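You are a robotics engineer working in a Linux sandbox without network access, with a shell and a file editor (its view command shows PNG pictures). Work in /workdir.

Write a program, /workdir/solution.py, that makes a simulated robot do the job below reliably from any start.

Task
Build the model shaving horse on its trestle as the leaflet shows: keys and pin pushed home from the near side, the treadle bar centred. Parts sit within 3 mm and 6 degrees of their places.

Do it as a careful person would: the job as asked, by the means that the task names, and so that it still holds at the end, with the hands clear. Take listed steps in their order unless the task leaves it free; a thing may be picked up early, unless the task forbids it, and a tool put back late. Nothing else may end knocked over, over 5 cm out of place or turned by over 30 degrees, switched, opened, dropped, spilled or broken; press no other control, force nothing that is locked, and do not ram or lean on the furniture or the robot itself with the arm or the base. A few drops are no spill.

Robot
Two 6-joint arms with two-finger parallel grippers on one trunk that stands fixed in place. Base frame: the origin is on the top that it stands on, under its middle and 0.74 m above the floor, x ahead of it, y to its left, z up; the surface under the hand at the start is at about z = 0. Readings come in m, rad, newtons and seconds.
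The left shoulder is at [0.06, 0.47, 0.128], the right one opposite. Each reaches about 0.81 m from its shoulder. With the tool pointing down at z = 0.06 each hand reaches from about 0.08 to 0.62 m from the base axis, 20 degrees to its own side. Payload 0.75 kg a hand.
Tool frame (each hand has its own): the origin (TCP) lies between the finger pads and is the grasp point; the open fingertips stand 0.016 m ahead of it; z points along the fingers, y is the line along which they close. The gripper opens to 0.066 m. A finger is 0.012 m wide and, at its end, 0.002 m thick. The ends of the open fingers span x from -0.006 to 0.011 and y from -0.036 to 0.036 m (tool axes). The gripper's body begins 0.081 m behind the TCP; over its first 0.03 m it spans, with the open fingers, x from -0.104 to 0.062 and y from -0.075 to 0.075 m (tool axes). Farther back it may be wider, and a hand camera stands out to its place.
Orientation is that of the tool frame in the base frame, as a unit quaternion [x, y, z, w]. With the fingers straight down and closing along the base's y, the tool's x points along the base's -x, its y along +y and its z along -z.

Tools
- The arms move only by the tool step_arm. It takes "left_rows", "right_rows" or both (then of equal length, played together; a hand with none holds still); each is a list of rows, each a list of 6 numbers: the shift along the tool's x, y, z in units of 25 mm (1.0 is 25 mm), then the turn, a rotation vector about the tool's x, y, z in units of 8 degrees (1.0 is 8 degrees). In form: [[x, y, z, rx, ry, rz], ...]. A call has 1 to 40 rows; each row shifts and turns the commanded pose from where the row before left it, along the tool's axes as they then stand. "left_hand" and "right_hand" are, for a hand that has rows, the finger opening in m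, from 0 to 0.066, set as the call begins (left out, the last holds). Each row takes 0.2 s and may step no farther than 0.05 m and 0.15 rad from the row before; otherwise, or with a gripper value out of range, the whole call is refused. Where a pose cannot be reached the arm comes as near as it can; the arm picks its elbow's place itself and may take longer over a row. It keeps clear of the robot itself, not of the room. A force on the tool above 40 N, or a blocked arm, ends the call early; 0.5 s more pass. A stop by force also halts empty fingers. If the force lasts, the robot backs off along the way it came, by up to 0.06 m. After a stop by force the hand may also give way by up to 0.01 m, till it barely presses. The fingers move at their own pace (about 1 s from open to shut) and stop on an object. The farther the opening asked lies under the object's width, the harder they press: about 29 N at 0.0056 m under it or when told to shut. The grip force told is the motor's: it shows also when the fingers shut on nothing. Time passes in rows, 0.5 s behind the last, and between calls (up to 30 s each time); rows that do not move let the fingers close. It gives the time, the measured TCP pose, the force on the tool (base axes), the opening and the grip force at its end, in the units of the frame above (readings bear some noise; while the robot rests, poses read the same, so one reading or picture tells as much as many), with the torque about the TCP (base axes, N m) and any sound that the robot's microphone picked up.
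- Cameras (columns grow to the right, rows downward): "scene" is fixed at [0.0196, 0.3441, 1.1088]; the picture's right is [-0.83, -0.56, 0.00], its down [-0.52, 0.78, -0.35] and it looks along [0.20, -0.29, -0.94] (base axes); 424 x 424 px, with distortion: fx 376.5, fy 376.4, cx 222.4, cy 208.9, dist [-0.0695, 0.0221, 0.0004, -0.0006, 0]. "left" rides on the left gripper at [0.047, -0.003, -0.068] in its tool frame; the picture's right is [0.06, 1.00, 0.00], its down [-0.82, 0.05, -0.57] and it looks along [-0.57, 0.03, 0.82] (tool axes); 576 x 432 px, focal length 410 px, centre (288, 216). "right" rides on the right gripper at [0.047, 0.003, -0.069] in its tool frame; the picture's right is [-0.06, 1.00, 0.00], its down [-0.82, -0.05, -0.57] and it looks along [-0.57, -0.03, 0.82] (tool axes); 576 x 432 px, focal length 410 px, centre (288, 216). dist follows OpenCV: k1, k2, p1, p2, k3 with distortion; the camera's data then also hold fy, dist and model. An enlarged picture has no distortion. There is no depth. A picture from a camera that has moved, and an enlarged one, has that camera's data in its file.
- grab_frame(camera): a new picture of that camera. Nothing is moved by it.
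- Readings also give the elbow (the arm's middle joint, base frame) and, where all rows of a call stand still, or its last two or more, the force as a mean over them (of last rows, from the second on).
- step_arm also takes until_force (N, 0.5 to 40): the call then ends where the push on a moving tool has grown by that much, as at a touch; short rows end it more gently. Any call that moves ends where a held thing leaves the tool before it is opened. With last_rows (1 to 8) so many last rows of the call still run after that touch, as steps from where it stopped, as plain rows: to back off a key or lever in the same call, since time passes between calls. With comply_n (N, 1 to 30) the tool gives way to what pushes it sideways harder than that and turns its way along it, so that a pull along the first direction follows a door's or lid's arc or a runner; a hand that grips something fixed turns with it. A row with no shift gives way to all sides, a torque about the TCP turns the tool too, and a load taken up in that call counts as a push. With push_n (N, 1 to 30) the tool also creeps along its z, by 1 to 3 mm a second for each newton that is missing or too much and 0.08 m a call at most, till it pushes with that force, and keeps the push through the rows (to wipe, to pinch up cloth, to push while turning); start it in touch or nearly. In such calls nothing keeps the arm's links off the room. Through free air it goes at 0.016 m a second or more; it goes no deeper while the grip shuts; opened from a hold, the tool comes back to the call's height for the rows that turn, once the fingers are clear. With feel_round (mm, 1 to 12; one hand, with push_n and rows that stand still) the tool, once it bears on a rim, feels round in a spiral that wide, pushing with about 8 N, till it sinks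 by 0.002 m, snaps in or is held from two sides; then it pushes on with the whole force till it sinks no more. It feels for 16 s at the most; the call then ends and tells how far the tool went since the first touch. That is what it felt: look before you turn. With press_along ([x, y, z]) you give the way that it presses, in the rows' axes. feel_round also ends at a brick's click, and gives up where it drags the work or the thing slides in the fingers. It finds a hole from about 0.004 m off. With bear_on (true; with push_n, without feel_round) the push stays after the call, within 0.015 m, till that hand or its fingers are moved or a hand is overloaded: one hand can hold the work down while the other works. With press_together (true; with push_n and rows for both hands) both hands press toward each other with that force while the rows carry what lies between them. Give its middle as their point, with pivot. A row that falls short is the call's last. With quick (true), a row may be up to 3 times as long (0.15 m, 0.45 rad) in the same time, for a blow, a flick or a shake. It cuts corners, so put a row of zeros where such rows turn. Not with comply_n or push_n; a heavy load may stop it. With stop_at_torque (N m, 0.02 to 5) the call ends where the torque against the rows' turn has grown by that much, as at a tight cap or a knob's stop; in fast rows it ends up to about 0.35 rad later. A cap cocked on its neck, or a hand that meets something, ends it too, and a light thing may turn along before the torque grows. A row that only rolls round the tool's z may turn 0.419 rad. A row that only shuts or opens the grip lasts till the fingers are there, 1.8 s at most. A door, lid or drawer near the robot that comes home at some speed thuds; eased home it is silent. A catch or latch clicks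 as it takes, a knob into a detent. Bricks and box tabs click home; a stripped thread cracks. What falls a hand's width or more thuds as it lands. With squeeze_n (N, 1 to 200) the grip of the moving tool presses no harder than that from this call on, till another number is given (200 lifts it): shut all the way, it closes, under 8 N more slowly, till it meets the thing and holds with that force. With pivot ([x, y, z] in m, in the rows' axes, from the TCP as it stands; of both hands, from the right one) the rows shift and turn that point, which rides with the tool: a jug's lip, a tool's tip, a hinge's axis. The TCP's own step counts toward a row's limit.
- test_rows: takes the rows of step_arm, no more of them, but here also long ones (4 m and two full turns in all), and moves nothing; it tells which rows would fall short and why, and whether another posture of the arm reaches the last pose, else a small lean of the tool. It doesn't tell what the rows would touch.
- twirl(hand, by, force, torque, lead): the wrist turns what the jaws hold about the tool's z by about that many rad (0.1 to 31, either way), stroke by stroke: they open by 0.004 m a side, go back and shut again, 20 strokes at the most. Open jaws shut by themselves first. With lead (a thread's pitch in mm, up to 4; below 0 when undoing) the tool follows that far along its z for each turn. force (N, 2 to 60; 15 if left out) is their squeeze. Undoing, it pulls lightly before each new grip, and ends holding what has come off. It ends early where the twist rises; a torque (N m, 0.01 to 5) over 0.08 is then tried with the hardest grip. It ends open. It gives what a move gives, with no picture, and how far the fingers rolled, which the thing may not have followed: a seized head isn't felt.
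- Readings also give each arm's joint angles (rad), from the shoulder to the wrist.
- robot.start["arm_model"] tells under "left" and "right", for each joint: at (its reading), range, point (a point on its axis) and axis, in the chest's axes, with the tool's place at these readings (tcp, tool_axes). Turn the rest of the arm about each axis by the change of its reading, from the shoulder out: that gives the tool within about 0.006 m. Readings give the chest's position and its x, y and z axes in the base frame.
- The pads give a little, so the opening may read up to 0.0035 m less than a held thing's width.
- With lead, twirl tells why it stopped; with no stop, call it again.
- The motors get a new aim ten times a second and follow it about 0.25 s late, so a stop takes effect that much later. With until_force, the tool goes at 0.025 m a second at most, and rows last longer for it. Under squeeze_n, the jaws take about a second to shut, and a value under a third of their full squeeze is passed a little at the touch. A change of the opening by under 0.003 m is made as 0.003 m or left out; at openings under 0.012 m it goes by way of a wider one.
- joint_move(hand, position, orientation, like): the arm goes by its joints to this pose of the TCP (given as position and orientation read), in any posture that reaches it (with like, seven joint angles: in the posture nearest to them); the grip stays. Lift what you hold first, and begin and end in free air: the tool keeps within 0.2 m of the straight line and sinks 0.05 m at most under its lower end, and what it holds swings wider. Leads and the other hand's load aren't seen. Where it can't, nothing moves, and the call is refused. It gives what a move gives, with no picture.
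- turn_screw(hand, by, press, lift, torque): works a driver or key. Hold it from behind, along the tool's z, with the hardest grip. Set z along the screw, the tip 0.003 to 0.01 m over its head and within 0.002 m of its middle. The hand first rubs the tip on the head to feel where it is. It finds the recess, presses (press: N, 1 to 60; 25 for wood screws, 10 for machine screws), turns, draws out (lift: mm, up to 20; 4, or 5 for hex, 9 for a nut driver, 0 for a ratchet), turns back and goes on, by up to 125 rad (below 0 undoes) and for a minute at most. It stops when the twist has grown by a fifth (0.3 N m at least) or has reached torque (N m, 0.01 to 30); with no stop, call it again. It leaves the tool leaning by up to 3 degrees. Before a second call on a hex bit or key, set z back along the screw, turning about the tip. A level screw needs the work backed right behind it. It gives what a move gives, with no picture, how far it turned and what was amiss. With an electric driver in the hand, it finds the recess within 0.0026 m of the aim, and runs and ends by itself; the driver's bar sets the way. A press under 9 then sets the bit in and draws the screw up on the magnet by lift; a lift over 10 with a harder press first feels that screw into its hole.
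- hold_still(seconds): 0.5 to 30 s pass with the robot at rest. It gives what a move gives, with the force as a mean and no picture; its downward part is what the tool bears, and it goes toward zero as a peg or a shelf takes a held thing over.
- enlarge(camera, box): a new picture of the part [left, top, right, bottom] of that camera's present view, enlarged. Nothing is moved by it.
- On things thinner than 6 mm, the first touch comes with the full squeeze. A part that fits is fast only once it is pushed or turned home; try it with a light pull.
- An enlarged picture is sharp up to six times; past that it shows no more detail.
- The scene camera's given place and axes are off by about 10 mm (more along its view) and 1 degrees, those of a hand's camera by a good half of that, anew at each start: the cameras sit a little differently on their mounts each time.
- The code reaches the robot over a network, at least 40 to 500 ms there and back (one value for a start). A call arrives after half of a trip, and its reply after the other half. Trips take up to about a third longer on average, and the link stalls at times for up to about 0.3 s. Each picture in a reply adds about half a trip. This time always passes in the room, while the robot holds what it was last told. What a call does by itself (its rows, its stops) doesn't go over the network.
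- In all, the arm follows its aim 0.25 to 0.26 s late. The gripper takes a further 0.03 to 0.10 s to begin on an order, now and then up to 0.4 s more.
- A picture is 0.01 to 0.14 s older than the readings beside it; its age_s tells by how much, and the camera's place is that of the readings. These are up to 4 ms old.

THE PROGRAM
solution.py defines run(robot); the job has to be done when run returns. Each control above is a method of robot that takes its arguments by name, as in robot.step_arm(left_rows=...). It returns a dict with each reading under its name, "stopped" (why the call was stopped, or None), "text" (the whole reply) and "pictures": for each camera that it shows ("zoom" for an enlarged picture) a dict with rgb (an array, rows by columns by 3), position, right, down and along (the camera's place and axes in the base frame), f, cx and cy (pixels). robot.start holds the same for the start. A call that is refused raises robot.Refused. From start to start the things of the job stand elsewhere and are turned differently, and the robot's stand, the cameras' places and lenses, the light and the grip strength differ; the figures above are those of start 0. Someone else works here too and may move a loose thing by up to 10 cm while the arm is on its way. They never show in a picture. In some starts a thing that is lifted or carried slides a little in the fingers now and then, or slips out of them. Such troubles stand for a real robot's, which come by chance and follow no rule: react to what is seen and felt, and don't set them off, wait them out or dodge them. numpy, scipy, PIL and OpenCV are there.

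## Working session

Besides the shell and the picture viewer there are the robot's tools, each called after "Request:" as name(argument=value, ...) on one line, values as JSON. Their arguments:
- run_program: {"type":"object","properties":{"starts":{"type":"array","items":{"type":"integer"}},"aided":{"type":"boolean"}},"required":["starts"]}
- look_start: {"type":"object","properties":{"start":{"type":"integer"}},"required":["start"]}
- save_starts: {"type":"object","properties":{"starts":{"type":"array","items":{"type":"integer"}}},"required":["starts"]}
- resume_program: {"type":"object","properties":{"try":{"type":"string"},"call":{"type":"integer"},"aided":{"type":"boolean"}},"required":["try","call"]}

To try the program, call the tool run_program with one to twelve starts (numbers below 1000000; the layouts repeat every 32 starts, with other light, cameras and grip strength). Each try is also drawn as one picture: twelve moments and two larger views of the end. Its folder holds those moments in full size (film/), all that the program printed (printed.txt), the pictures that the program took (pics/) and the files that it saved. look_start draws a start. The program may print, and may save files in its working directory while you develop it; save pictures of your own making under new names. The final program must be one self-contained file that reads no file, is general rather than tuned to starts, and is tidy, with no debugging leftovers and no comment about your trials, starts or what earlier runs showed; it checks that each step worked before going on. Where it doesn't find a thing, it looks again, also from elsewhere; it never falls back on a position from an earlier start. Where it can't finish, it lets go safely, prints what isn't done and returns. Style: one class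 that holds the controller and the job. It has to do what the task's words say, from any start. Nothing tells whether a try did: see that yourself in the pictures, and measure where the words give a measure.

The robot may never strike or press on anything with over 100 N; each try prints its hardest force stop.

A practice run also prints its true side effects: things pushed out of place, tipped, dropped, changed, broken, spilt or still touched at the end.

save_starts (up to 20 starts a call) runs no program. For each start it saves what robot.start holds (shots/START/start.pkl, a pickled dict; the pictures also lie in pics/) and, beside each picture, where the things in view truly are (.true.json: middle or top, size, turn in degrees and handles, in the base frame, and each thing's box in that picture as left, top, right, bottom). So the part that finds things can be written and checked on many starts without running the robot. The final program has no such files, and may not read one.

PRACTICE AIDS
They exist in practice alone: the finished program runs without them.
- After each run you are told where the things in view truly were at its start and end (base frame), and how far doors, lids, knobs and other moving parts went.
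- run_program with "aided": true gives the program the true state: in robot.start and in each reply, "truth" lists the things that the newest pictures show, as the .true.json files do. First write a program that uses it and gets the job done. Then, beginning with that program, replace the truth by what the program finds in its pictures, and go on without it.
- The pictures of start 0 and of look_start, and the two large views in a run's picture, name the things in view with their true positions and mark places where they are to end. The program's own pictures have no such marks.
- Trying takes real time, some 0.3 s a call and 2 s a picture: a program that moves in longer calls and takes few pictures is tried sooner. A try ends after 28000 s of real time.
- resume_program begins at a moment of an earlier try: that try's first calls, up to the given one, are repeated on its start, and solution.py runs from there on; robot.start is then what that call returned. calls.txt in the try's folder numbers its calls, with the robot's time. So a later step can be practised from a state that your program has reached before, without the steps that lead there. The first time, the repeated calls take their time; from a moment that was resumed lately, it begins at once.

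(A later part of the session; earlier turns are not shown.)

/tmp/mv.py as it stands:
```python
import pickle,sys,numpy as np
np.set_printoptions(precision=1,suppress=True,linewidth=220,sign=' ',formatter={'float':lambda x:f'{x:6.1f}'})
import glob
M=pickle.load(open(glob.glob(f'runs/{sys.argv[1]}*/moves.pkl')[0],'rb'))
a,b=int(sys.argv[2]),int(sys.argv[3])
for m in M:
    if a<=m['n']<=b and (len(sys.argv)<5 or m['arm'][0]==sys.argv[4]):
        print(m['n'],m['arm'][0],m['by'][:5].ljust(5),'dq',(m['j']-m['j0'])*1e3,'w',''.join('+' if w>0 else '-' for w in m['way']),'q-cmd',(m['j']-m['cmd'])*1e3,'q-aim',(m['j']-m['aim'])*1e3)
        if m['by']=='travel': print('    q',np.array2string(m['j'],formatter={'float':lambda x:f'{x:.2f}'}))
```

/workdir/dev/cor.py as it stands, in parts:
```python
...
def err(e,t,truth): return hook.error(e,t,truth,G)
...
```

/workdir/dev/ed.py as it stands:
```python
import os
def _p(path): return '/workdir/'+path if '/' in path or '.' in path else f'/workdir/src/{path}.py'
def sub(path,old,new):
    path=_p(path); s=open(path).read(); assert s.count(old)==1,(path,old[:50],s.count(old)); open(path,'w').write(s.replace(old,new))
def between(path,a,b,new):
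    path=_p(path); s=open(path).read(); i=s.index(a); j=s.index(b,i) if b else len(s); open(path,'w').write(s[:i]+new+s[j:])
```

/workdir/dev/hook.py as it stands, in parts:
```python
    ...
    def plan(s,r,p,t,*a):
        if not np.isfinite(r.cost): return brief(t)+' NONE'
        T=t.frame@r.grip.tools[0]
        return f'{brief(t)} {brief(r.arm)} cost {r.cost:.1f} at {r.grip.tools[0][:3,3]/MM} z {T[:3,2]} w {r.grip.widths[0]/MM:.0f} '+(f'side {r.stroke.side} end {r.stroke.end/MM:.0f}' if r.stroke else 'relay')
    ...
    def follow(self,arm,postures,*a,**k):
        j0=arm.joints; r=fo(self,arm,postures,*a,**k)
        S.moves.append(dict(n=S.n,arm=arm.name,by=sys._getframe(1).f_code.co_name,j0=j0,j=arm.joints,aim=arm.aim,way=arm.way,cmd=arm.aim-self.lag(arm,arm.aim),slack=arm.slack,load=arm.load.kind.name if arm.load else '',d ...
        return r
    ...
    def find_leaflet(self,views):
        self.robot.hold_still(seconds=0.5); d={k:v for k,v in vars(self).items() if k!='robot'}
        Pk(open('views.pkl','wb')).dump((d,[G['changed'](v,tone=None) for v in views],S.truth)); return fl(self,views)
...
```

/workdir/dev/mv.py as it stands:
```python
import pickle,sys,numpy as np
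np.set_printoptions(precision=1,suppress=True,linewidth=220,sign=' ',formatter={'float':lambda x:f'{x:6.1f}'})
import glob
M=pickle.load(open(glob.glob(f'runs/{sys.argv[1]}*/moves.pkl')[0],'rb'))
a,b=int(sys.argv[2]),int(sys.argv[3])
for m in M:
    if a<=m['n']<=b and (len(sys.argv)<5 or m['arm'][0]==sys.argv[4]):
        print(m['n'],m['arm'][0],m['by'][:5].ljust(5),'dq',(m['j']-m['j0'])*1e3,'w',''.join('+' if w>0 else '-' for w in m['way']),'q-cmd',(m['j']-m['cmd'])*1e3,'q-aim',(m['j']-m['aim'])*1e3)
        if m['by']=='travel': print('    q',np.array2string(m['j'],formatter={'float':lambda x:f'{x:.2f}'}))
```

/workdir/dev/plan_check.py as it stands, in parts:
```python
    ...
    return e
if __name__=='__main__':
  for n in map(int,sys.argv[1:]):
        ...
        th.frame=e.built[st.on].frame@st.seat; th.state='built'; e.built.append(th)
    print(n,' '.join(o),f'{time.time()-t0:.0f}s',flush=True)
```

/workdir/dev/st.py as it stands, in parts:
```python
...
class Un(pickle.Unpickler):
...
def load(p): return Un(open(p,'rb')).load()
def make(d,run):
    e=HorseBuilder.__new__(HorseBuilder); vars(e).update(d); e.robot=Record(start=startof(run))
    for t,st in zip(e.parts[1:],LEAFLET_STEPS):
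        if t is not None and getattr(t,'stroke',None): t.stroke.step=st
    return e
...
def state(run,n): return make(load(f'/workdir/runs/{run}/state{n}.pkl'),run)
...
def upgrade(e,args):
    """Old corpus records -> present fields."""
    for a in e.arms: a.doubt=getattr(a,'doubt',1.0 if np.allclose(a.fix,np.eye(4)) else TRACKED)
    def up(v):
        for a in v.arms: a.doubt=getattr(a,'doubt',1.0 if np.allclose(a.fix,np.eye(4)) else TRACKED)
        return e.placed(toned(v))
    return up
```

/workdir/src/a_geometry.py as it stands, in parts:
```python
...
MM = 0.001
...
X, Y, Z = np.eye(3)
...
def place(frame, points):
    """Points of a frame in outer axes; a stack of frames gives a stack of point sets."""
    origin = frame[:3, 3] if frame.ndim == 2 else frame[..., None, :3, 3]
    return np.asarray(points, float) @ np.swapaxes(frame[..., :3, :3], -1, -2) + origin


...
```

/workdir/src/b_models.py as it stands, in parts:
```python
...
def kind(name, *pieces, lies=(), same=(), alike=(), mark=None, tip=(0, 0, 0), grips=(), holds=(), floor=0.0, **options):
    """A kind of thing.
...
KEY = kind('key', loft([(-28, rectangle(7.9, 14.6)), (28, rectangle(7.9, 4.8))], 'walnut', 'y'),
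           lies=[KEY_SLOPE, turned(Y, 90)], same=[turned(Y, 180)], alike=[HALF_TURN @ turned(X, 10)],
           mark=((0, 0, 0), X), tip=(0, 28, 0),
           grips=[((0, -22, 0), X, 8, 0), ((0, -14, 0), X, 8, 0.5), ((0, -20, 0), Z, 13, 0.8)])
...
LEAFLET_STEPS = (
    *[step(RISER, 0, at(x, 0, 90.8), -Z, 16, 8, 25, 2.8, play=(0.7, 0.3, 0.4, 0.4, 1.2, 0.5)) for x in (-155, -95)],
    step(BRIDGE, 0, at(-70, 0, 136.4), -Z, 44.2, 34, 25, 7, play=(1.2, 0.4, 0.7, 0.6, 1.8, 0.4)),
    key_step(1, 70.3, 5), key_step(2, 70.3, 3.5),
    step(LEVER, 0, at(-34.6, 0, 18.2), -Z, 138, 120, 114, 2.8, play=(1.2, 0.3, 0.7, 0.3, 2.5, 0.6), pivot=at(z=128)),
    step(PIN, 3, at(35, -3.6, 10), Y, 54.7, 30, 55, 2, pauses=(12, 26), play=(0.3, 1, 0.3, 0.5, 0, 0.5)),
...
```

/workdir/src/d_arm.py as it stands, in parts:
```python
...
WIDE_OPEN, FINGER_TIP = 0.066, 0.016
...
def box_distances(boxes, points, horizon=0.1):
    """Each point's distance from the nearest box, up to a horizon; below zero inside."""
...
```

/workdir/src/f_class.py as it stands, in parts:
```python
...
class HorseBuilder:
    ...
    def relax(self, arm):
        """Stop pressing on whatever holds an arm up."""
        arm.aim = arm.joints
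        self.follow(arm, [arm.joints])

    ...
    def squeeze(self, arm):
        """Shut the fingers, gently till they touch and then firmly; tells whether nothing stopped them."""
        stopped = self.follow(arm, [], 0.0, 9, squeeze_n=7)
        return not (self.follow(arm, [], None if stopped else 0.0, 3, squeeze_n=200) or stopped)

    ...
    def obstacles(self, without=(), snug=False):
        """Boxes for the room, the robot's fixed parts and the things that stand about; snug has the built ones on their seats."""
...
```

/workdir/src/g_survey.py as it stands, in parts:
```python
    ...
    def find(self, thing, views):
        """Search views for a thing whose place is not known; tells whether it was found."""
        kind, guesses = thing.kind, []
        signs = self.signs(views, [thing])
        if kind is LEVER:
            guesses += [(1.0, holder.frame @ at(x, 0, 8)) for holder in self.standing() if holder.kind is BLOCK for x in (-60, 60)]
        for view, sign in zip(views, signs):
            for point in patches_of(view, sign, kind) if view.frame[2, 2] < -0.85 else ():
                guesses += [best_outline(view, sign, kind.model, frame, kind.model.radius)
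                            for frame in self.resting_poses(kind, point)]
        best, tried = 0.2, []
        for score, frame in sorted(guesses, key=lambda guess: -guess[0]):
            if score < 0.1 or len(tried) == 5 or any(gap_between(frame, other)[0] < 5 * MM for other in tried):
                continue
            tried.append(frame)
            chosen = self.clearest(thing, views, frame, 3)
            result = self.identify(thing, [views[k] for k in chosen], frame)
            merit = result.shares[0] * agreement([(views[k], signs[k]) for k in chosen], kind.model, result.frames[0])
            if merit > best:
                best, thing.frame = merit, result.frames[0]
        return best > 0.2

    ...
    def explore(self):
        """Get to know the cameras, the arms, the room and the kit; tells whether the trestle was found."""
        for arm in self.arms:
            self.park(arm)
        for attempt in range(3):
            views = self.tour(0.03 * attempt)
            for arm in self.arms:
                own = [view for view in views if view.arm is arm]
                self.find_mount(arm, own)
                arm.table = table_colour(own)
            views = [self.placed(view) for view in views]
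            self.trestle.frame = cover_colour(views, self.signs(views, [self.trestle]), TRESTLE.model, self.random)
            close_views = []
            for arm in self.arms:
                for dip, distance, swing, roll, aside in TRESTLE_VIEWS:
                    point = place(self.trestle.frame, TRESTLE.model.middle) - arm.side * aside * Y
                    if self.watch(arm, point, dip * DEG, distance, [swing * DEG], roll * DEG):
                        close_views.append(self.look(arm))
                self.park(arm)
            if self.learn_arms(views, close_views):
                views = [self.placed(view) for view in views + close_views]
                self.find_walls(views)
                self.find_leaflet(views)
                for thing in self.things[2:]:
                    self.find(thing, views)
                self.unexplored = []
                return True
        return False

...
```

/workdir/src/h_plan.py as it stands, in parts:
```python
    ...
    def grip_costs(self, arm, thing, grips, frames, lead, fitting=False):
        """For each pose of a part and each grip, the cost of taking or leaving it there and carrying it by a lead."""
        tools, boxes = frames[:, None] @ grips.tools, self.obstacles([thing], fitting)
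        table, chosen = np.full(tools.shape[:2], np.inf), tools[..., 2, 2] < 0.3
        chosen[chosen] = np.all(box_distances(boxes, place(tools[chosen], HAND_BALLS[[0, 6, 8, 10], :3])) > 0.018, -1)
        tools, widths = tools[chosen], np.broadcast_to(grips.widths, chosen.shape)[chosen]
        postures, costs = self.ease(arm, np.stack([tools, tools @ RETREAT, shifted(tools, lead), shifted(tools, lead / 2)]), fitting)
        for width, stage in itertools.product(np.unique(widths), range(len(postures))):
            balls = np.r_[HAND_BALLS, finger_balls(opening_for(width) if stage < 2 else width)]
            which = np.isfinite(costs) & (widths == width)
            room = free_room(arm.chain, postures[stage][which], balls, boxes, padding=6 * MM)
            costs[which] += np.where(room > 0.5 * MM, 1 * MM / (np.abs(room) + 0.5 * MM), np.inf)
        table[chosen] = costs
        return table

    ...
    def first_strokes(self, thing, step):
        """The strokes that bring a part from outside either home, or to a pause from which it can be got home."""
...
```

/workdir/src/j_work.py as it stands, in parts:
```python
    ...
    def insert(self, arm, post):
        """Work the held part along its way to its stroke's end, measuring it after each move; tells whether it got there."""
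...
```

```bash
cd /workdir; cat src/c_vision2.py; sed -n 1,75p src/d_arm.py
```

```text
# ---------------------------------------------------------------- finding things by colour and outline

# Each stuff's colour against the table's, in the terms of log_colours, and its spreads.
STUFFS = {'table': ((0, 0, -0.1), (0.05, 0.04, 0.4)), 'maple': ((0.29, -0.25, 0.4), (0.045, 0.07, 0.38)),
          'cherry': ((0.53, -0.36, -0.2), (0.05, 0.08, 0.38)), 'walnut': ((0.47, -0.15, -0.45), (0.05, 0.075, 0.33)),
          'brass': ((0, -0.8, 0.15), (0.11, 0.25, 0.4)), 'leather': ((0, -0.37, 0.05), (0.04, 0.05, 0.25)),
          'dark': ((0.33, -0.08, -0.95), (0.04, 0.09, 0.35)), 'paper': ((0.35, -0.03, 0.6), (0.035, 0.06, 0.3))}


def log_colours(view):
    """Each pixel's purpleness, blueness and brightness; the first hardly changes with the light."""
    red, green, blue = cv2.split(np.log(cv2.GaussianBlur(view.rgb.astype(np.float32), (0, 0), 0.8) + 6))
    return cv2.merge([red - green + 0.7 * (blue - green), blue - green, green])


def table_colour(views):
    """The colour of the table, which is the greenest large surface in some views."""
    colours = np.concatenate([log_colours(view)[::6, ::6].reshape(-1, 3) for view in views])
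    return np.median(colours[colours[:, 0] < np.percentile(colours[:, 0], 10) + 0.1], 0)


def stuff_shares(view, table):
    """How likely each pixel is to show each stuff."""
    channels = cv2.split(log_colours(view) - np.float32(table))
    odds = {stuff: np.exp(-0.5 * sum(((channel - m) / s) ** 2 for channel, m, s in zip(channels, mean, spread)))
            / float(np.prod(spread)) for stuff, (mean, spread) in STUFFS.items()}
    total = sum(odds.values()) + 1
    return {stuff: each / total for stuff, each in odds.items()}


def scaled(view, scale, corner=(0, 0), size=None):
    """The lens of a view's picture when it is scaled and then cut from a corner."""
    return changed(view, focal=view.focal * scale, centre=(view.centre + 0.5) * scale - 0.5 - corner,
                   size=view.size * scale if size is None else size)


def sketch(view, model, frame):
    """A picture of a model in which each pixel holds the number of its stuff, from one on."""
    canvas = np.zeros(view.size[::-1], np.uint8)
    for piece in model.pieces:
        pixels, depth = project(view, place(frame, piece.rings.reshape(-1, 3)))
        if piece.stuff and depth.max() > 0.02:
            cv2.fillConvexPoly(canvas, cv2.convexHull(np.int32(np.clip(pixels, -30000, 30000) * 16)),
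                               1 + list(STUFFS).index(piece.stuff), shift=4)
    return canvas


def grown(mask, by):
    return cv2.dilate(mask.astype(np.uint8), cv2.getStructuringElement(cv2.MORPH_ELLIPSE, (2 * by + 1,) * 2)) > 0


def ground_points(view):
    """Where each pixel's ray meets the table's plane."""
    return point_at(view, np.mgrid[:view.size[0], :view.size[1]].T, 0.0)


def evidence(view, solids, limits):
    """For each stuff, where a view shows it and where another; left out is what solids cover or lies off limits."""
    ground = ground_points(view)[..., :2]
    covered = np.any((ground < limits[0]) | (ground > limits[1]), -1)
    for model, frame in [*solids, *view.blockers]:
        covered |= sketch(view, model, frame) > 0
    free = np.float32(~grown(covered, 3))
    shares = {stuff: share * free for stuff, share in stuff_shares(view, view.arm.table).items() if stuff != 'dark'}
    known = sum(shares.values())
    return {stuff: cv2.merge([share, known - share]) for stuff, share in shares.items()}


def patches_of(view, signs, kind):
    """The middles of the patches in a view that could be part of a thing of some kind."""
    _, _, stats, middles = cv2.connectedComponentsWithStats(np.uint8(signs[kind.stuff][..., 0] > 0.5))
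    points = point_at(view, middles[1:], 0.012)
    areas = stats[1:, cv2.CC_STAT_AREA] * (project(view, points)[1] / view.focal) ** 2
    whole = np.prod(np.sort(np.ptp(kind.model.corners, axis=0))[1:])
    return points[(areas > 0.06 * whole) & (areas < 3 * whole)]


def match_outline(view, signs, model, frames, slack):
    """Slide a model's outline, in each of some poses at one place, over a view's evidence.

    Gives for each pose the share of its area that is borne out, and where it then stands.
    """
    middle = place(frames, model.middle[None])[:, 0].mean(0)
    pixel, depth = project(view, middle)
    scale = min(1.0, 30 * depth / (model.radius * view.focal))
    half, slide = 44, int(slack * view.focal * scale / depth) + 1
    corner = np.round((pixel + 0.5) * scale) - half
    small = scaled(view, scale, corner, (2 * half, 2 * half))
    cut = np.c_[np.eye(2), slide - corner]
    patches = {stuff: cv2.warpAffine(cv2.resize(signs[stuff], None, fx=scale, fy=scale, interpolation=cv2.INTER_AREA),
                                     cut, (2 * (half + slide),) * 2) for stuff in model.stuffs}
    own = sum(patch[..., 0] for patch in patches.values())
    results = []
    for frame in frames:
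        drawn = sketch(small, model, frame)
        scores = -0.7 * cv2.matchTemplate(own, np.float32(grown(drawn, 4) & ~grown(drawn, 1)), cv2.TM_CCORR)
        for stuff, patch in patches.items():
            scores += cv2.matchTemplate(patch[..., 0] - patch[..., 1],
                                        np.float32(drawn == 1 + list(STUFFS).index(stuff)), cv2.TM_CCORR)
        _, score, _, where = cv2.minMaxLoc(scores)
        start = place(frame, model.middle)
        end = point_at(view, project(view, start)[0] + (np.array(where) - slide) / scale, start[2])
        results.append((score / max(np.count_nonzero(drawn), 1), shifted(frame, end - start)))
    return results


def turned_about_middle(model, frame, angles):
    middle = place(frame, model.middle)
    return pose(middle, spin(Z, angles)) @ shifted(frame, -middle)


def best_outline(view, signs, model, frame, slack):
    """The score and pose of the best match of a model near a pose, however it is turned about the upright."""
    for swing, step in ((180, 9), (18, 6), (6, 2)):
        frames = turned_about_middle(model, frame, np.arange(-swing, swing + 1, step) * DEG)
        score, frame = max(match_outline(view, signs, model, frames, slack), key=lambda result: result[0])
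        slack *= 0.4
    return score, frame


def agreement(views_and_signs, model, frame):
    """How far the colours in some views bear out a model at a pose, from -1 to 1."""
    score, area = 0.0, 0.0
    for view, sign in views_and_signs:
        drawn = sketch(view, model, frame)
        ring = grown(drawn, 7) & ~grown(drawn, 3)
        for stuff in model.stuffs:
            inside = sign[stuff][drawn == 1 + list(STUFFS).index(stuff)].sum(0)
            score += inside[0] - inside[1] - 0.7 * sign[stuff][ring, 0].sum()
            area += inside.sum()
    return score / (area + 60)


def cover_colour(views, signs, model, random):
    """The pose in which a model too large for any one view covers most of its own colours and least of others."""
    small = [scaled(view, 1 / 8, size=view.size // 8) for view in views]
    gains = [cv2.resize(sum(sign[stuff][..., 0] for stuff in model.stuffs) - sign['table'] @ np.float32([1, 0.25]),
                        view.size, interpolation=cv2.INTER_AREA) for view, sign in zip(small, signs)]

    def gain(place_and_yaw):
        frame = flat_pose(*place_and_yaw)
        return sum(each[sketch(view, model, frame) > 0].sum() for view, each in zip(small, gains))

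    spots = np.concatenate([point_at(view, np.argwhere(each.T > np.min([0.5, each.max() - 1e-6])), model.middle[2])
                            for view, each in zip(small, gains)])
    tries = np.c_[random.choice(spots[:, :2], 300), random.uniform(-np.pi, np.pi, 300)]
    for spread in 0.6 ** np.arange(7):
        best = np.array(sorted(tries, key=gain)[-5:])
        tries = np.r_[best, np.repeat(best, 10, 0) + spread * random.normal(0, (0.05, 0.08, 0.5), (50, 3))]
    return flat_pose(*best[-1])


def resting_freedom(model, frame, shift, yaw, height=0.0, tilt=0.0):
    return freedom(place(frame, model.middle), [shift, shift, height], [tilt, tilt, yaw])


def lens_freedom(view, shift, angle):
    return freedom(view.frame[:3, 3], shift, angle)


# ---------------------------------------------------------------- the arms

HANDS = ('left', 'right')
JOINT_SLOTS = [0, 1, 3, 4, 5, 6]
JOINT_LIMITS = np.array([[-1.08, -1.0, 0.4, -2.6, 0.25, -2.95], [1.315, 1.16, 2.8, 2.6, 2.16, 2.95]])
RUN_UP = np.array([0.006, 0.008, 0.007, 0.008, 0.008, 0.008])
UPPER_ARM, FOREARM, HAND_LENGTH = np.array([0.05955, 0.0, 0.3]), 0.3, 0.19974
WRIST_TO_TOOL = np.array([[0.0, 0, 1], [0, 1, 0], [-1, 0, 0]])
WIDE_OPEN, FINGER_TIP = 0.066, 0.016
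NEAR_RIGHT_CORNER = (-0.04, -0.61)
SURVEY_PLACES = ((0.3, 0.4), (0.53, 0.42), (0.53, 0.14), (0.33, 0.0), (0.14, 0.17))
# Dip, distance, swing, roll and sideways aim of the views of the trestle that each arm is calibrated with.
TRESTLE_VIEWS = ((80, 0.33, 0, 0, 0.08), (50, 0.38, 30, 40, 0.08), (50, 0.38, -30, -40, 0),
                 (90, 0.3, 0, 70, -0.03), (70, 0.3, 0, -70, 0.05), (35, 0.45, 0, 0, 0))
GLANCES = np.array([*turned(X, [0, 16]), *turned(Y, [-21, 21])])
WINDOW, HOVER, PINCH_GAP, TRACKED = 0.055, 0.0025, 0.0325, 0.25
STANDOFF, HEADROOM, LIFT, RETREAT = 0.014, 0.008 * Z, 0.04 * Z, at(z=-40)

# Balls (x, y, z and radius) that cover the upper arm, the forearm and the hand without its fingers.
UPPER_BALLS = MM * np.array([[0, 0, 120, 32], [0, 0, 180, 32], [0, 0, 240, 35], [5, 0, 295, 42], [60, 0, 300, 48]])
FORE_BALLS = MM * np.array([[x, 0, 0, 32] for x in (70, 110, 150)] + [[x, 0, 0, 45] for x in (200, 250, 300)])
HAND_BALLS = MM * np.array([[0, y, -85, 24] for y in range(-60, 61, 20)] + [
    [-8, 0, -115, 36], [50, 0, -82, 15], [32, 0, -85, 8], [-88, -8, -120, 31], [-88, 8, -120, 31],
    [-52, 0, -126, 18], [-5, 0, -155, 40]])


def read_tool(reply, hand):
    return pose(reply[f'{hand}_position'], Rotation.from_quat(reply[f'{hand}_orientation']).as_matrix())


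def link_frames(chain, joints):
    """Poses of the turret, upper arm, forearm, rolled forearm, wrist and tool."""
    angles = np.moveaxis(joints + chain.offsets, -1, 0)
    links = [pose(rotation=spin(Z, chain.side * angles[0])), pose(rotation=spin(Y, angles[1])),
             pose(UPPER_ARM, spin(Y, angles[2] - np.pi / 2)), pose(rotation=spin(X, chain.side * angles[3])),
             pose(X * FOREARM, spin(Y, angles[4])),
             pose(X * HAND_LENGTH, spin(X, chain.side * angles[5]) @ WRIST_TO_TOOL) @ chain.flange]
    return list(itertools.accumulate(links, np.matmul, initial=chain.base))[1:]


def tool_at(chain, joints):
    return link_frames(chain, joints)[-1]


def tool_rates(chain, joints):
    """The tool's twist for a unit turn of each joint, as columns."""
    return twist_between(tool_at(chain, joints), tool_at(chain, joints + 1e-5 * np.eye(6))).T / 1e-5


def joints_for(chain, tool):
    """The joint angles, elbow up and wrist bent down, for tool poses; NaN where they are too far."""
    tool = inverse(chain.base) @ tool @ inverse(chain.flange)
    wrist = tool[..., :3, 3] - tool[..., :3, 2] * HAND_LENGTH
    span, upper = np.linalg.norm(wrist, axis=-1), np.linalg.norm(UPPER_ARM)
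    span = np.where((span > 0.05) & (span < upper + FOREARM), span, np.nan)
    crank = np.arctan2(UPPER_ARM[0], UPPER_ARM[2])
    heading = np.arctan2(wrist[..., 1], wrist[..., 0])
    lean = (np.arctan2(np.hypot(wrist[..., 0], wrist[..., 1]), wrist[..., 2]) - crank
            - np.arccos((span ** 2 + upper ** 2 - FOREARM ** 2) / (2 * span * upper)))
    bend = np.arccos((span ** 2 - upper ** 2 - FOREARM ** 2) / (2 * upper * FOREARM)) + crank
    rest = spin(Y, np.pi / 2 - lean - bend) @ spin(Z, -heading) @ tool[..., :3, :3] @ WRIST_TO_TOOL.T
    roll, twist = np.arctan2(rest[..., 1, 0], -rest[..., 2, 0]), np.arctan2(rest[..., 0, 1], rest[..., 0, 2])
    nod = np.arccos(np.clip(rest[..., 0, 0], -1, 1))
    angles = [chain.side * heading, lean, bend, chain.side * roll, nod, chain.side * twist]
    return np.stack(angles, -1) - chain.offsets


def joint_room(joints):
    """How far postures are from the nearest joint limit; below zero where they cannot be taken."""
    return np.nan_to_num(np.minimum(joints - JOINT_LIMITS[0], JOINT_LIMITS[1] - joints).min(-1), nan=-1.0)


def wrist_radius(joints):
```

```bash
cd /workdir; W=170 ./lg 034_start98 1985 2045 | head -60; grep -h "locate" runs/034_*/log.txt | sed -E 's/.*arm (\[[^]]*\]).*/\1/' | tr -d '[]' | awk '{printf "%s ",$3} END{print ""}'
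```

```text
1988 find key:loose@[16.2 -28.9 0.5] 
1988 < search (32s)
1988 > inspect key:loose@[16.2 -28.9 0.5]
1991 locate #449 sh 0.92 col 0.57 m 92 d [-0.2 -0.1 0.][0. -0.1 -0.1] arm [0.2 0.1 -0.9][-0.2 0.3 0.] 
1991 locate #450 sh 0.62 col 0.46 m 41 d [-0.2 0.1 0.][0.4 -0.8 -0.3] arm [0.2 -0.1 -0.5][-0.1 0.1 0.] 
1991 < inspect 
1991 plan key:loose@[16.2 -28.9 0.5] R cost 5.9 at [0. -22. 10.5] z [-0.1 0. -1.] w 8 relay 
1991 > pick R key:loose@[16.2 -28.9 0.5]
1994 locate #451 sh 0.87 col 0.77 m 37 d [0. -0. 0.][0. 0. 0.2] arm [-0. 0. -0.8][-0. 0. -0.] 
1996 approach R left [0.4 -0.2 0.4][0. -0.1 -0.2] 
1997 glide R by [-1.3 -0.1 -19.5] left [-0.5 0. -0.2][0.1 -0.1 0.4] 
1998 locate #452 sh 0.78 col 0.57 m 35 d [-0.2 -0.1 0.][0. -0. 0.2] arm [0.2 0.1 -0.2][-0. 0. -0.] 
2000 approach R left [0.1 0.4 -0.6][-0.3 0.2 -0.] 
2002 STOP stopped in row 2 (right hand): the force on the tool passed its limit at 40 N (the readings are from after the stop); the commanded pose is now the Ad one
2002 squeeze False gap 6.9 
2005 glide R by [3.3 0. 39.9] left [-0.8 -1.9 -3.7][-0.9 0.4 -0.] 
2005 < pick False (9s)
2015 find_trestle #453 sh 0.73 [37. 3.9] -89.3 (7s)
2016 === checkpoint 2016 key
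2016 > inspect key:loose@[16.2 -28.9 0.5]
2019 locate #454 sh 0.91 col 0.56 m 78 d [0.5 -1. -0.][0. -0. 0.] arm [-0.5 1. 0.][0.2 0.2 0.1] 
2019 locate #455 sh 0.62 col 0.48 m 32 d [-0.2 -1. -0.][1.3 -0.1 -0.2] arm [0.2 1. 0.1][0.1 -0. 0.1] 
2019 < inspect 
2019 plan key:loose@[16.2 -29. 0.5] R cost 5.9 at [0. -22. 10.5] z [-0.1 0. -1.] w 8 relay 
2019 > pick R key:loose@[16.2 -29. 0.5]
2022 locate #456 sh 0.87 col 0.34 m 66 d [0.3 -0.8 0.][-0. -0.1 0.1] arm [-0.3 0.8 -1.][0.1 0.4 0.] 
2024 approach R left [0. -1.1 -0.3][-0.1 0.2 -0.2] 
2025 glide R by [-1.6 -1. -20.3] left [0.2 0.6 0.5][-0.1 -0. -0.1] 
2026 locate #457 sh 0.86 col 0.63 m 66 d [-0. -0. -0.][0. -0.1 0.1] arm [0. 0. 0.2][-0.1 0.3 -0.] 
2028 approach R left [-0.1 -0.7 -0.9][0.1 -0.1 0.3] 
2030 STOP stopped in row 2 (right hand): the force on the tool passed its limit at 44 N (the readings are from after the stop); the commanded pose is now the Ad one
2030 squeeze False gap 14.7 
2033 glide R by [3.2 -0. 39.9] left [-2.2 -1.4 -1.3][0.1 0.4 0.8] 
2033 < pick False (8s)
2043 find_trestle #458 sh 0.73 [37.1 3.9] -89.2 (6s)
2044 === checkpoint 2044 key
2044 > inspect key:loose@[16.3 -29.1 0.5]
-0.9 -0.8 -0.8 0.1 -0.9 -0.8 -1.1 0.3 -1.7 -0.9 0.7 0.3 0.3 0.5 -0.1 0.4 0.1 -0.1 -0.4 -0.7 0.2 -0.5 0.4 0.1 -0.2 -0.2 0.1 0.4 0. -0.5 0.5 0.5 0.1 -0.4 0.5 0.4 0.3 -0.4 0.5 -0.7 0.1 -0.6 0.4 0.7 0.3 -0.6 0.6 0.3 0.4 -0.5 0.5 0.7 0.6 -0.3 0.8 0.4 0.6 -0.4 0.7 0.3 0.1 -0.1 -0.7 -0.3 0.7 0.8 -0.2 -0.2 -0.9 0.3 -0.6 0.2 0.3 0.5 0.6 0.2 -0.4 -0.5 -0. 1.1 -1.8 0.5 -1.5 -0.1 -0.1 -0.5 -0.1 0.1 -0.5 -0.6 -0.7 -0.3 -0.4 -0.5 -1. 0.1 -0.8 -0.7 -0.9 -0.2 -0.6 -1. -1. -0.2 -0.7 -0.8 -1.2 0.2 -0.6 -0.6 -0.7 -0.5 -0.7 -1.9 -0.9 -0.2 0.1 1.2 -0. -0.2 -0.5 -0.6 -0.9 -0.1 -0.6 -0.7 -0.8 0. -2.1 -2.1 -1.9 -0.3 0. -0. -0.3 0. -1. -0.9 -0.4 1.3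 -0.7 -0.6 -2. 0.2 -1.5 -0.5 -0.5 0.7 -0.7 -1. -1.5 -0.1 -0.1 -0.7 -0.7 -0.1 -0.9 0.1 -0.5 0.2 -0.3 0.9 -0.6 0.3 -0. -0.4 0.8 0.4 0.4 -0.8 0.5 -0. 2.1 1.2 0.8 0.4 1.4 -0.1 -0.3 0.1 1.1 -0.3 0.2 0.7 -0.5 -0.9 -0.8 -0.1 0. -0.1 -0.1 0. -1.4 -1.5 -1.3 -0. -1.4 -1.3 0.7 -0.7 -1.1 -0.3 -0.5 -0.1 -0.1 -2. 1.1 -0.5 -1.1 -1.4 -1.4 -0.7 0.3 -1.7 0.6 -0.6 -1.5 -1.5 -2.4 -0.2 -0.7 1.3 -2.2 0.4 -1. 0.3 -0.5 -0.9 -1.1 -1.5 0.1 -0.1 0.2 -0.9 -0.5 -0.8 -0.2 0. 0.1 -1. 0.2 -0.2 -0.1 -0.3 -0.5 0.4 -0.9 0.7 -0.8 -2.2 -2. -0.3 -0.8 -0.9 0.3 
```

```bash
cd /workdir/dev; cat > /tmp/t1.py <<'E'
import sys; sys.path.insert(0,'/workdir/dev')
from st import *
import time
for run,n in (('034_start101',357),):
    e=state(run,n); upgrade(e,None)
    for t in e.things:
        if t.kind is KEY and t.state=='loose':
            t0=time.time(); st=e.first_strokes(t,LEAFLET_STEPS[3]); p=e.plan(t,st)
            print([round(float(s.costs.min()),1) for s in st],p.cost,p.arm.name,p.stroke is not None,time.time()-t0)
E
timeout 300 python3 /tmp/t1.py; ls ../runs/034_start96/ ../runs/034_start104 | grep state | tr '\n' ' '
```

```text
[1.2, inf] 18.10101992652156 right False 0.5319483280181885
[1.2, inf] 6.366805111898405 right False 1.244553804397583
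[1.2, inf] 6.544793983509322 right False 0.9056642055511475
state141.pkl state205.pkl state233.pkl state304.pkl state583.pkl state613.pkl state640.pkl state669.pkl state698.pkl state725.pkl state752.pkl state779.pkl state808.pkl state82.pkl state837.pkl state866.pkl state895.pkl state138.pkl state247.pkl state490.pkl state524.pkl state554.pkl state581.pkl state608.pkl state635.pkl state662.pkl state692.pkl state719.pkl state751.pkl state780.pkl state811.pkl state83.pkl 
```

```bash
cd /workdir; sed -n 1998,2003p runs/034_start98/calls.txt | cut -c1-300; python3 dev/mv.py 034_start98 1994 2006; sed -n 75,218p src/d_arm.py
```

```text
1998 4137.2 s grab_frame
1999 4138.8 s step_arm
2000 4140.8 s step_arm
2001 4148.2 s step_arm
2002 4149.3 s step_arm
2003 4151.7 s step_arm
1995 r appro dq [  -3.9   27.7   21.5   -6.9  -52.4   -5.0] w -++--- q-cmd [   4.8   -1.2   -1.3   -4.4    3.4    5.6] q-aim [   2.1    0.0    2.1   -6.2   -4.9    0.7]
1996 r appro dq [   5.2   16.0    7.2   15.3  -18.9  -11.0] w ++++-- q-cmd [   0.7    1.0   -2.3   -3.1    3.6    2.9] q-aim [   1.3    2.1    0.0    1.1   -0.7   -2.3]
1997 r glide dq [   3.4   60.4   31.5    9.3  -91.1   -1.0] w ++++-- q-cmd [  -2.4    2.5   -4.5   -2.0    6.6    5.8] q-aim [  -2.5    2.6   -2.2    1.6    2.6    1.7]
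1999 r appro dq [  -2.0    1.8    2.5   -1.9   -4.9    5.0] w --+--+ q-cmd [   0.8   25.3   -3.5    1.3    1.7   -0.6] q-aim [  -2.9    6.1   -1.2    5.1   -2.3    2.6]
2000 r appro dq [   8.8    2.7   13.5    2.8  -25.6  -11.0] w ++++-- q-cmd [  -0.0   -7.9    1.8   -3.8   -0.7    3.7] q-aim [  -0.1   -7.8    4.7   -0.1   -3.5   -0.4]
2001 r squee dq [  -1.8   -0.4    0.9   -6.8    8.6    9.0] w ++++-- q-cmd [  -1.8   -8.3    2.6  -10.6    7.8   12.7] q-aim [  -1.8   -1.2    1.9   -6.8    7.1    8.8]
2002 r squee dq [  -1.3   -0.5    0.0    1.7    3.4   -5.0] w ++++-- q-cmd [   0.0   -7.1    0.7   -3.7    0.7    3.9] q-aim [   0.0    0.0    0.0    0.0    0.0    0.0]
2003 r set_f dq [   0.3   -0.2   -0.2   -2.8    0.1    3.0] w ++++-- q-cmd [   0.3   -7.3    0.5   -6.5    0.8    6.9] q-aim [   0.3   -0.2   -0.2   -2.8    0.1    3.0]
2004 r relax dq [  -0.1   -0.0    0.0    0.9   -1.0   -1.0] w ++++-- q-cmd [  -0.1   -7.1    0.8   -2.8   -0.2    2.9] q-aim [  -0.1   -0.0    0.0    0.9   -1.0   -1.0]
2005 r glide dq [ -15.5 -131.8  -74.8  -14.6  189.9    8.0] w ----++ q-cmd [   1.7   10.0   12.2    3.1   -2.7   -5.2] q-aim [  -0.7  -14.6   -3.3    2.7    0.1   -3.3]
def wrist_radius(joints):
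    """How far the wrist stands out from the turret's axis."""
    lean, bend = joints[..., 1], joints[..., 2]
    return UPPER_ARM[0] * np.cos(lean) + UPPER_ARM[2] * np.sin(lean) + FOREARM * np.sin(lean + bend)


def hand_axes(heading, pitch=0.0, roll=0.0):
    """Tool axes with the camera looking toward a heading and the fingers leaning that way by pitch."""
    return spin(Z, heading) @ spin(X, roll) @ spin(Y, -pitch) @ np.diag([-1.0, 1, -1])


def finger_balls(gap):
    """Balls that cover both fingers at an opening."""
    rows = ((15, 4, 1, 0), (9, 5, 1.8, 0.3), (2, 5.8, 2.8, 0.7), (-7, 7, 4.2, 1), (-18, 8.5, 6, 1.5),
            (-32, 10, 8.5, 2), (-50, 16, 12, 1), (-66, 10, 13, 1))
    return MM * np.array([[across * half, side * (gap / MM / 2 + radius + toe), z, radius]
                          for z, half, radius, toe in rows for across in (-1, 0, 1) for side in (-1, 1)])


def arm_balls(chain, joints, tool_balls):
    """Centres and radii of the balls on an arm: the upper arm's first, the tool's last."""
    frames = link_frames(chain, joints)
    sets = [(frames[1], UPPER_BALLS), (frames[2], FORE_BALLS), (frames[5], tool_balls)]
    return (np.concatenate([place(frame, balls[:, :3]) for frame, balls in sets], -2),
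            np.concatenate([balls[:, 3] for _, balls in sets]))


def box(low, high, frame=np.eye(4), skin=0.0):
    """An obstacle between two corners of a frame, grown on all sides by a skin."""
    low, high = np.asarray(low, float), np.asarray(high, float)
    return Record(back=inverse(frame @ pose((low + high) / 2)), half=(high - low) / 2, skin=skin)


def box_distances(boxes, points, horizon=0.1):
    """Each point's distance from the nearest box, up to a horizon; below zero inside."""
    flat = points.reshape(-1, 3)
    nearest = np.full(len(flat), horizon)
    for obstacle in boxes if len(flat) else ():
        beyond = np.abs(place(obstacle.back, flat)) - obstacle.half
        farthest = np.maximum(np.maximum(beyond[:, 0], beyond[:, 1]), beyond[:, 2])
        close = np.flatnonzero(farthest - obstacle.skin < nearest)
        outside = np.linalg.norm(np.maximum(beyond[close], 0), axis=1)
        nearest[close] = np.minimum(nearest[close], np.where(outside > 0, outside, farthest[close]) - obstacle.skin)
    return nearest.reshape(points.shape[:-1])


def ball_distances(points, centres, radii):
    """Each point's distance from the nearest ball."""
    batches = np.array_split(points.reshape(-1, 3), points.size // 3000 + 1)
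    return np.concatenate([(cdist(batch, centres) - radii).min(1) for batch in batches]).reshape(points.shape[:-1])


def free_room(chain, postures, tool_balls, boxes, beside=None, padding=0.0):
    """For each posture, the least distance from an arm to boxes, to itself and to balls beside it.

    All but the fingers count as thicker by the padding.
    """
    centres, radii = arm_balls(chain, postures, tool_balls)
    distances = box_distances(boxes, centres)
    if beside:
        distances = np.minimum(distances, ball_distances(centres, *beside) - 0.015)
    distances[..., :len(UPPER_BALLS) + len(FORE_BALLS) + len(HAND_BALLS)] -= padding
    own = np.linalg.norm(centres[..., -len(tool_balls):, None, :] - centres[..., None, :3, :], axis=-1).min(-1) - 0.05
    return np.minimum((distances - radii).min(-1), (own - tool_balls[:, 3]).min(-1))


def line_of(start, end, step):
    """Evenly spaced postures after start, up to end."""
    count = int(np.abs(end - start).max() / step) + 1
    return start + (end - start) * (np.arange(1, count + 1) / count)[:, None]


def find_path(start, goal, is_free, random, rounds=400):
    """Corner postures of a free way between two postures, found by growing a tree from each; or None."""
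    def free_part(a, b):
        line = line_of(a, b, 0.04)
        return line[:np.argmin(np.r_[is_free(line), False])]

    def joined(a, b):
        return is_free(line_of(a, b, 0.04)).all()

    if joined(start, goal):
        return [goal]
    trees = [[[start]], [[goal]]]
    weights = np.array([1, 1, 1, 0.4, 0.5, 0.3])
    for attempt in range(rounds):
        spread = 0.25 + attempt / rounds
        aim = start + (goal - start) * random.uniform(-0.1, 1.1, 6) + random.normal([0, -0.25, -0.1, 0, 0, 0], spread)
        aim = np.clip(aim, *JOINT_LIMITS)
        branches = {}
        for k in (attempt % 2, 1 - attempt % 2):
            branch = min(trees[k], key=lambda way: np.abs((way[-1] - aim) * weights).sum())
            grown = free_part(branch[-1], aim)
            if len(grown) < 2:
                break
            branches[k] = branch + [grown[-1]]
            trees[k] += [branch + [grown[len(grown) // 2]], branches[k]]
            aim = grown[-1]
        if len(branches) == 2 and np.allclose(branches[0][-1], branches[1][-1]):
            corners, path = branches[0] + branches[1][-2::-1], [start]
            while len(corners) > 1:
                far = next((k for k in range(len(corners) - 1, 1, -1) if joined(corners[0], corners[k])), 1)
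                corners = corners[far:]
                path.append(corners[0])
            return path[1:]
    return None


def grip_set(tools, widths, costs):
    """Ways to hold a part: the tool's poses in its frame, the fingers' gaps on it, and how poor each hold is."""
    return Record(tools=np.array(tools), widths=np.array(widths), costs=np.array(costs))


def some_grips(grips, which):
    return grip_set(grips.tools[which], grips.widths[which], grips.costs[which])


@functools.cache
def grips_on(name, askew=False):
    """The grips that lie flat on a part's faces, or else some that are askew and will only do to carry it."""
    kind = next(each for each in KIT if each.name == name)
    boxes, random, grips = [box(*ends) for ends in kind.model.bounds], np.random.default_rng(2), []
    for (point, axis, width, cost), side in itertools.product(kind.grips, (1, -1)):
        angles, backs = np.reshape(np.meshgrid(np.arange(0, 360, 7.5) * DEG, np.array([0, 7, 10.5, 13]) * MM), (2, -1))
        angles, backs = (np.tile(values, 60 if askew else 1) for values in (angles, backs))
        skews, slides = askew * random.normal(0, [[[15 * DEG]], [[0.2 * kind.model.radius]]], (2, len(angles), 3)) * (1 - axis)
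        along = spin(axis, angles) @ np.roll(axis, 1)
        across = np.broadcast_to(side * axis, along.shape)
        axes = Rotation.from_rotvec(skews).as_matrix() @ np.stack([np.cross(across, along), across, along], -1)
        tools = pose(np.multiply(point, MM) + slides - axes[..., 2] * backs[:, None], axes)
        slant = np.linalg.norm(skews, axis=1)
        widths = np.round((width + 10 * np.sin(slant)) / np.cos(slant)) * MM
        toes = place(tools, [[0, 0, FINGER_TIP - 3 * MM]]) + axes[:, None, :, 1] * (0.49 * width * MM / np.cos(slant))[:, None, None] * [[-1], [1]]
        keep = (box_distances(boxes, toes) < 0).all(1) & (widths < WIDE_OPEN - 4 * MM) & (slant < 35 * DEG)
        for each in np.unique(widths[keep]):
            balls, chosen = np.r_[HAND_BALLS + [0, 0, 0, 8 * MM], finger_balls(each + 2 * MM)], keep & (widths == each)
            keep[chosen] = np.all(box_distances(boxes, place(tools[chosen], balls[:, :3])) > balls[:, 3], 1)
        costs = cost + 0.7 * (backs / 0.013) ** 3 + 4 * slant + 20 * np.linalg.norm(slides, axis=1)
        grips.append((tools[keep], widths[keep], costs[keep]))
    return grip_set(*map(np.concatenate, zip(*grips)))


def opening_for(width):
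    return min(width + 12 * MM, WIDE_OPEN)
```

```bash
cd /workdir; ls -t dev/*.py | head -30 | tr '\n' ' '; ls runs/*/views.pkl | tr '\n' ' '; grep -l views.pkl dev/*.py
```

```text
dev/hook.py dev/sh.py dev/ev.py dev/cor.py dev/st.py dev/picks.py dev/mv.py dev/exp3.py dev/ed.py dev/exp2.py dev/exp1.py dev/plan_why_old.py dev/plan_check.py dev/ex3.py dev/shape.py dev/mock.py dev/ex2.py dev/core.py dev/lib1.py dev/mont.py dev/lib0.py runs/031_start3/views.pkl runs/033_start101/views.pkl runs/033_start96/views.pkl runs/033_start97/views.pkl runs/033_start98/views.pkl runs/034_start101/views.pkl runs/034_start104/views.pkl runs/034_start96/views.pkl runs/034_start98/views.pkl dev/exp3.py
dev/hook.py
```

```bash
cd /workdir; cat > dev/fd.py <<'E'
"""fd.py run...: replay the finder on saved survey views."""
from cor import *
import time
def errs(e,truth):
    d=truth['things'] if isinstance(truth,dict) else truth
    out=[]
    for t in e.things[2:]:
        if t.frame is None: out.append(f'{t.kind.name}:NONE'); continue
        x=err(e,t,truth); n=np.linalg.norm(x) if x is not None else -1
        if n>3.5 or n<0: out.append(f'{t.kind.name}:{n:.0f}@{np.round(t.frame[:3,3]*100,1)}')
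    return out
def prep(run):
    d,views,truth=load(f'/workdir/runs/{run}/views.pkl'); e=make(d,run); up=upgrade(e,None)
    return e,[up(v) for v in views],truth
if __name__=='__main__':
  for run in sys.argv[1:]:
    e,views,truth=prep(run); t0=time.time()
    e.find_leaflet(views); e.unexplored=[]
    if hasattr(e,'find_kit'): e.find_kit(views)
    else:
        for t in e.things[2:]: e.find(t,views)
    tr=truth or None
    print(run,f'{time.time()-t0:.0f}s',errs(e,truth) if tr else [None if t.frame is None else np.round(t.frame[:2,3]*100) for t in e.things[2:]],flush=True)
E
python3 - <<'E'
import sys; sys.path.insert(0,'/workdir/dev')
from ed import *
sub('f_class',"""        stopped = self.follow(arm, [], 0.0, 9, squeeze_n=7)""","""        arm.aim = arm.joints
        stopped = self.follow(arm, [arm.joints], 0.0, 8, squeeze_n=7)""")
sub('h_plan',"""        table[chosen] = costs
""","""        table[chosen] = costs + np.maximum(3 * MM - place(tools, FINGER_TIP * Z[None])[:, 0, 2], 0) / (2.5 * MM)
""")
sub('g_survey',"""                self.find_leaflet(views)
                for thing in self.things[2:]:
                    self.find(thing, views)
                self.unexplored = []
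""","""                self.find_leaflet(views)
                self.unexplored = []
                for thing in self.things[2:]:
                    self.find(thing, views)
""")
sub('g_survey',"""            tried.append(frame)
""","""            if box_distances(self.obstacles(self.things)[1:], place(frame, kind.model.middle)) < 0:
                continue
            tried.append(frame)
""")
E
cd dev; (timeout 550 python3 fd.py 034_start96 034_start98 033_start97 & timeout 550 python3 fd.py 034_start101 034_start104 033_start96; wait)
```

```text
034_start101 34s ['lever:NONE']
034_start96 48s []
034_start104 35s ['bridge:4@[35.9 40.   0.1]', 'slotted block:4@[51.6 30.6 -0.1]', 'riser:5@[55.7 45.3 -0.1]', 'key:4@[ 36.4 -43.    0.5]']
034_start98 38s ['key:NONE']
033_start96 47s []
033_start97 33s ['key:NONE']
```

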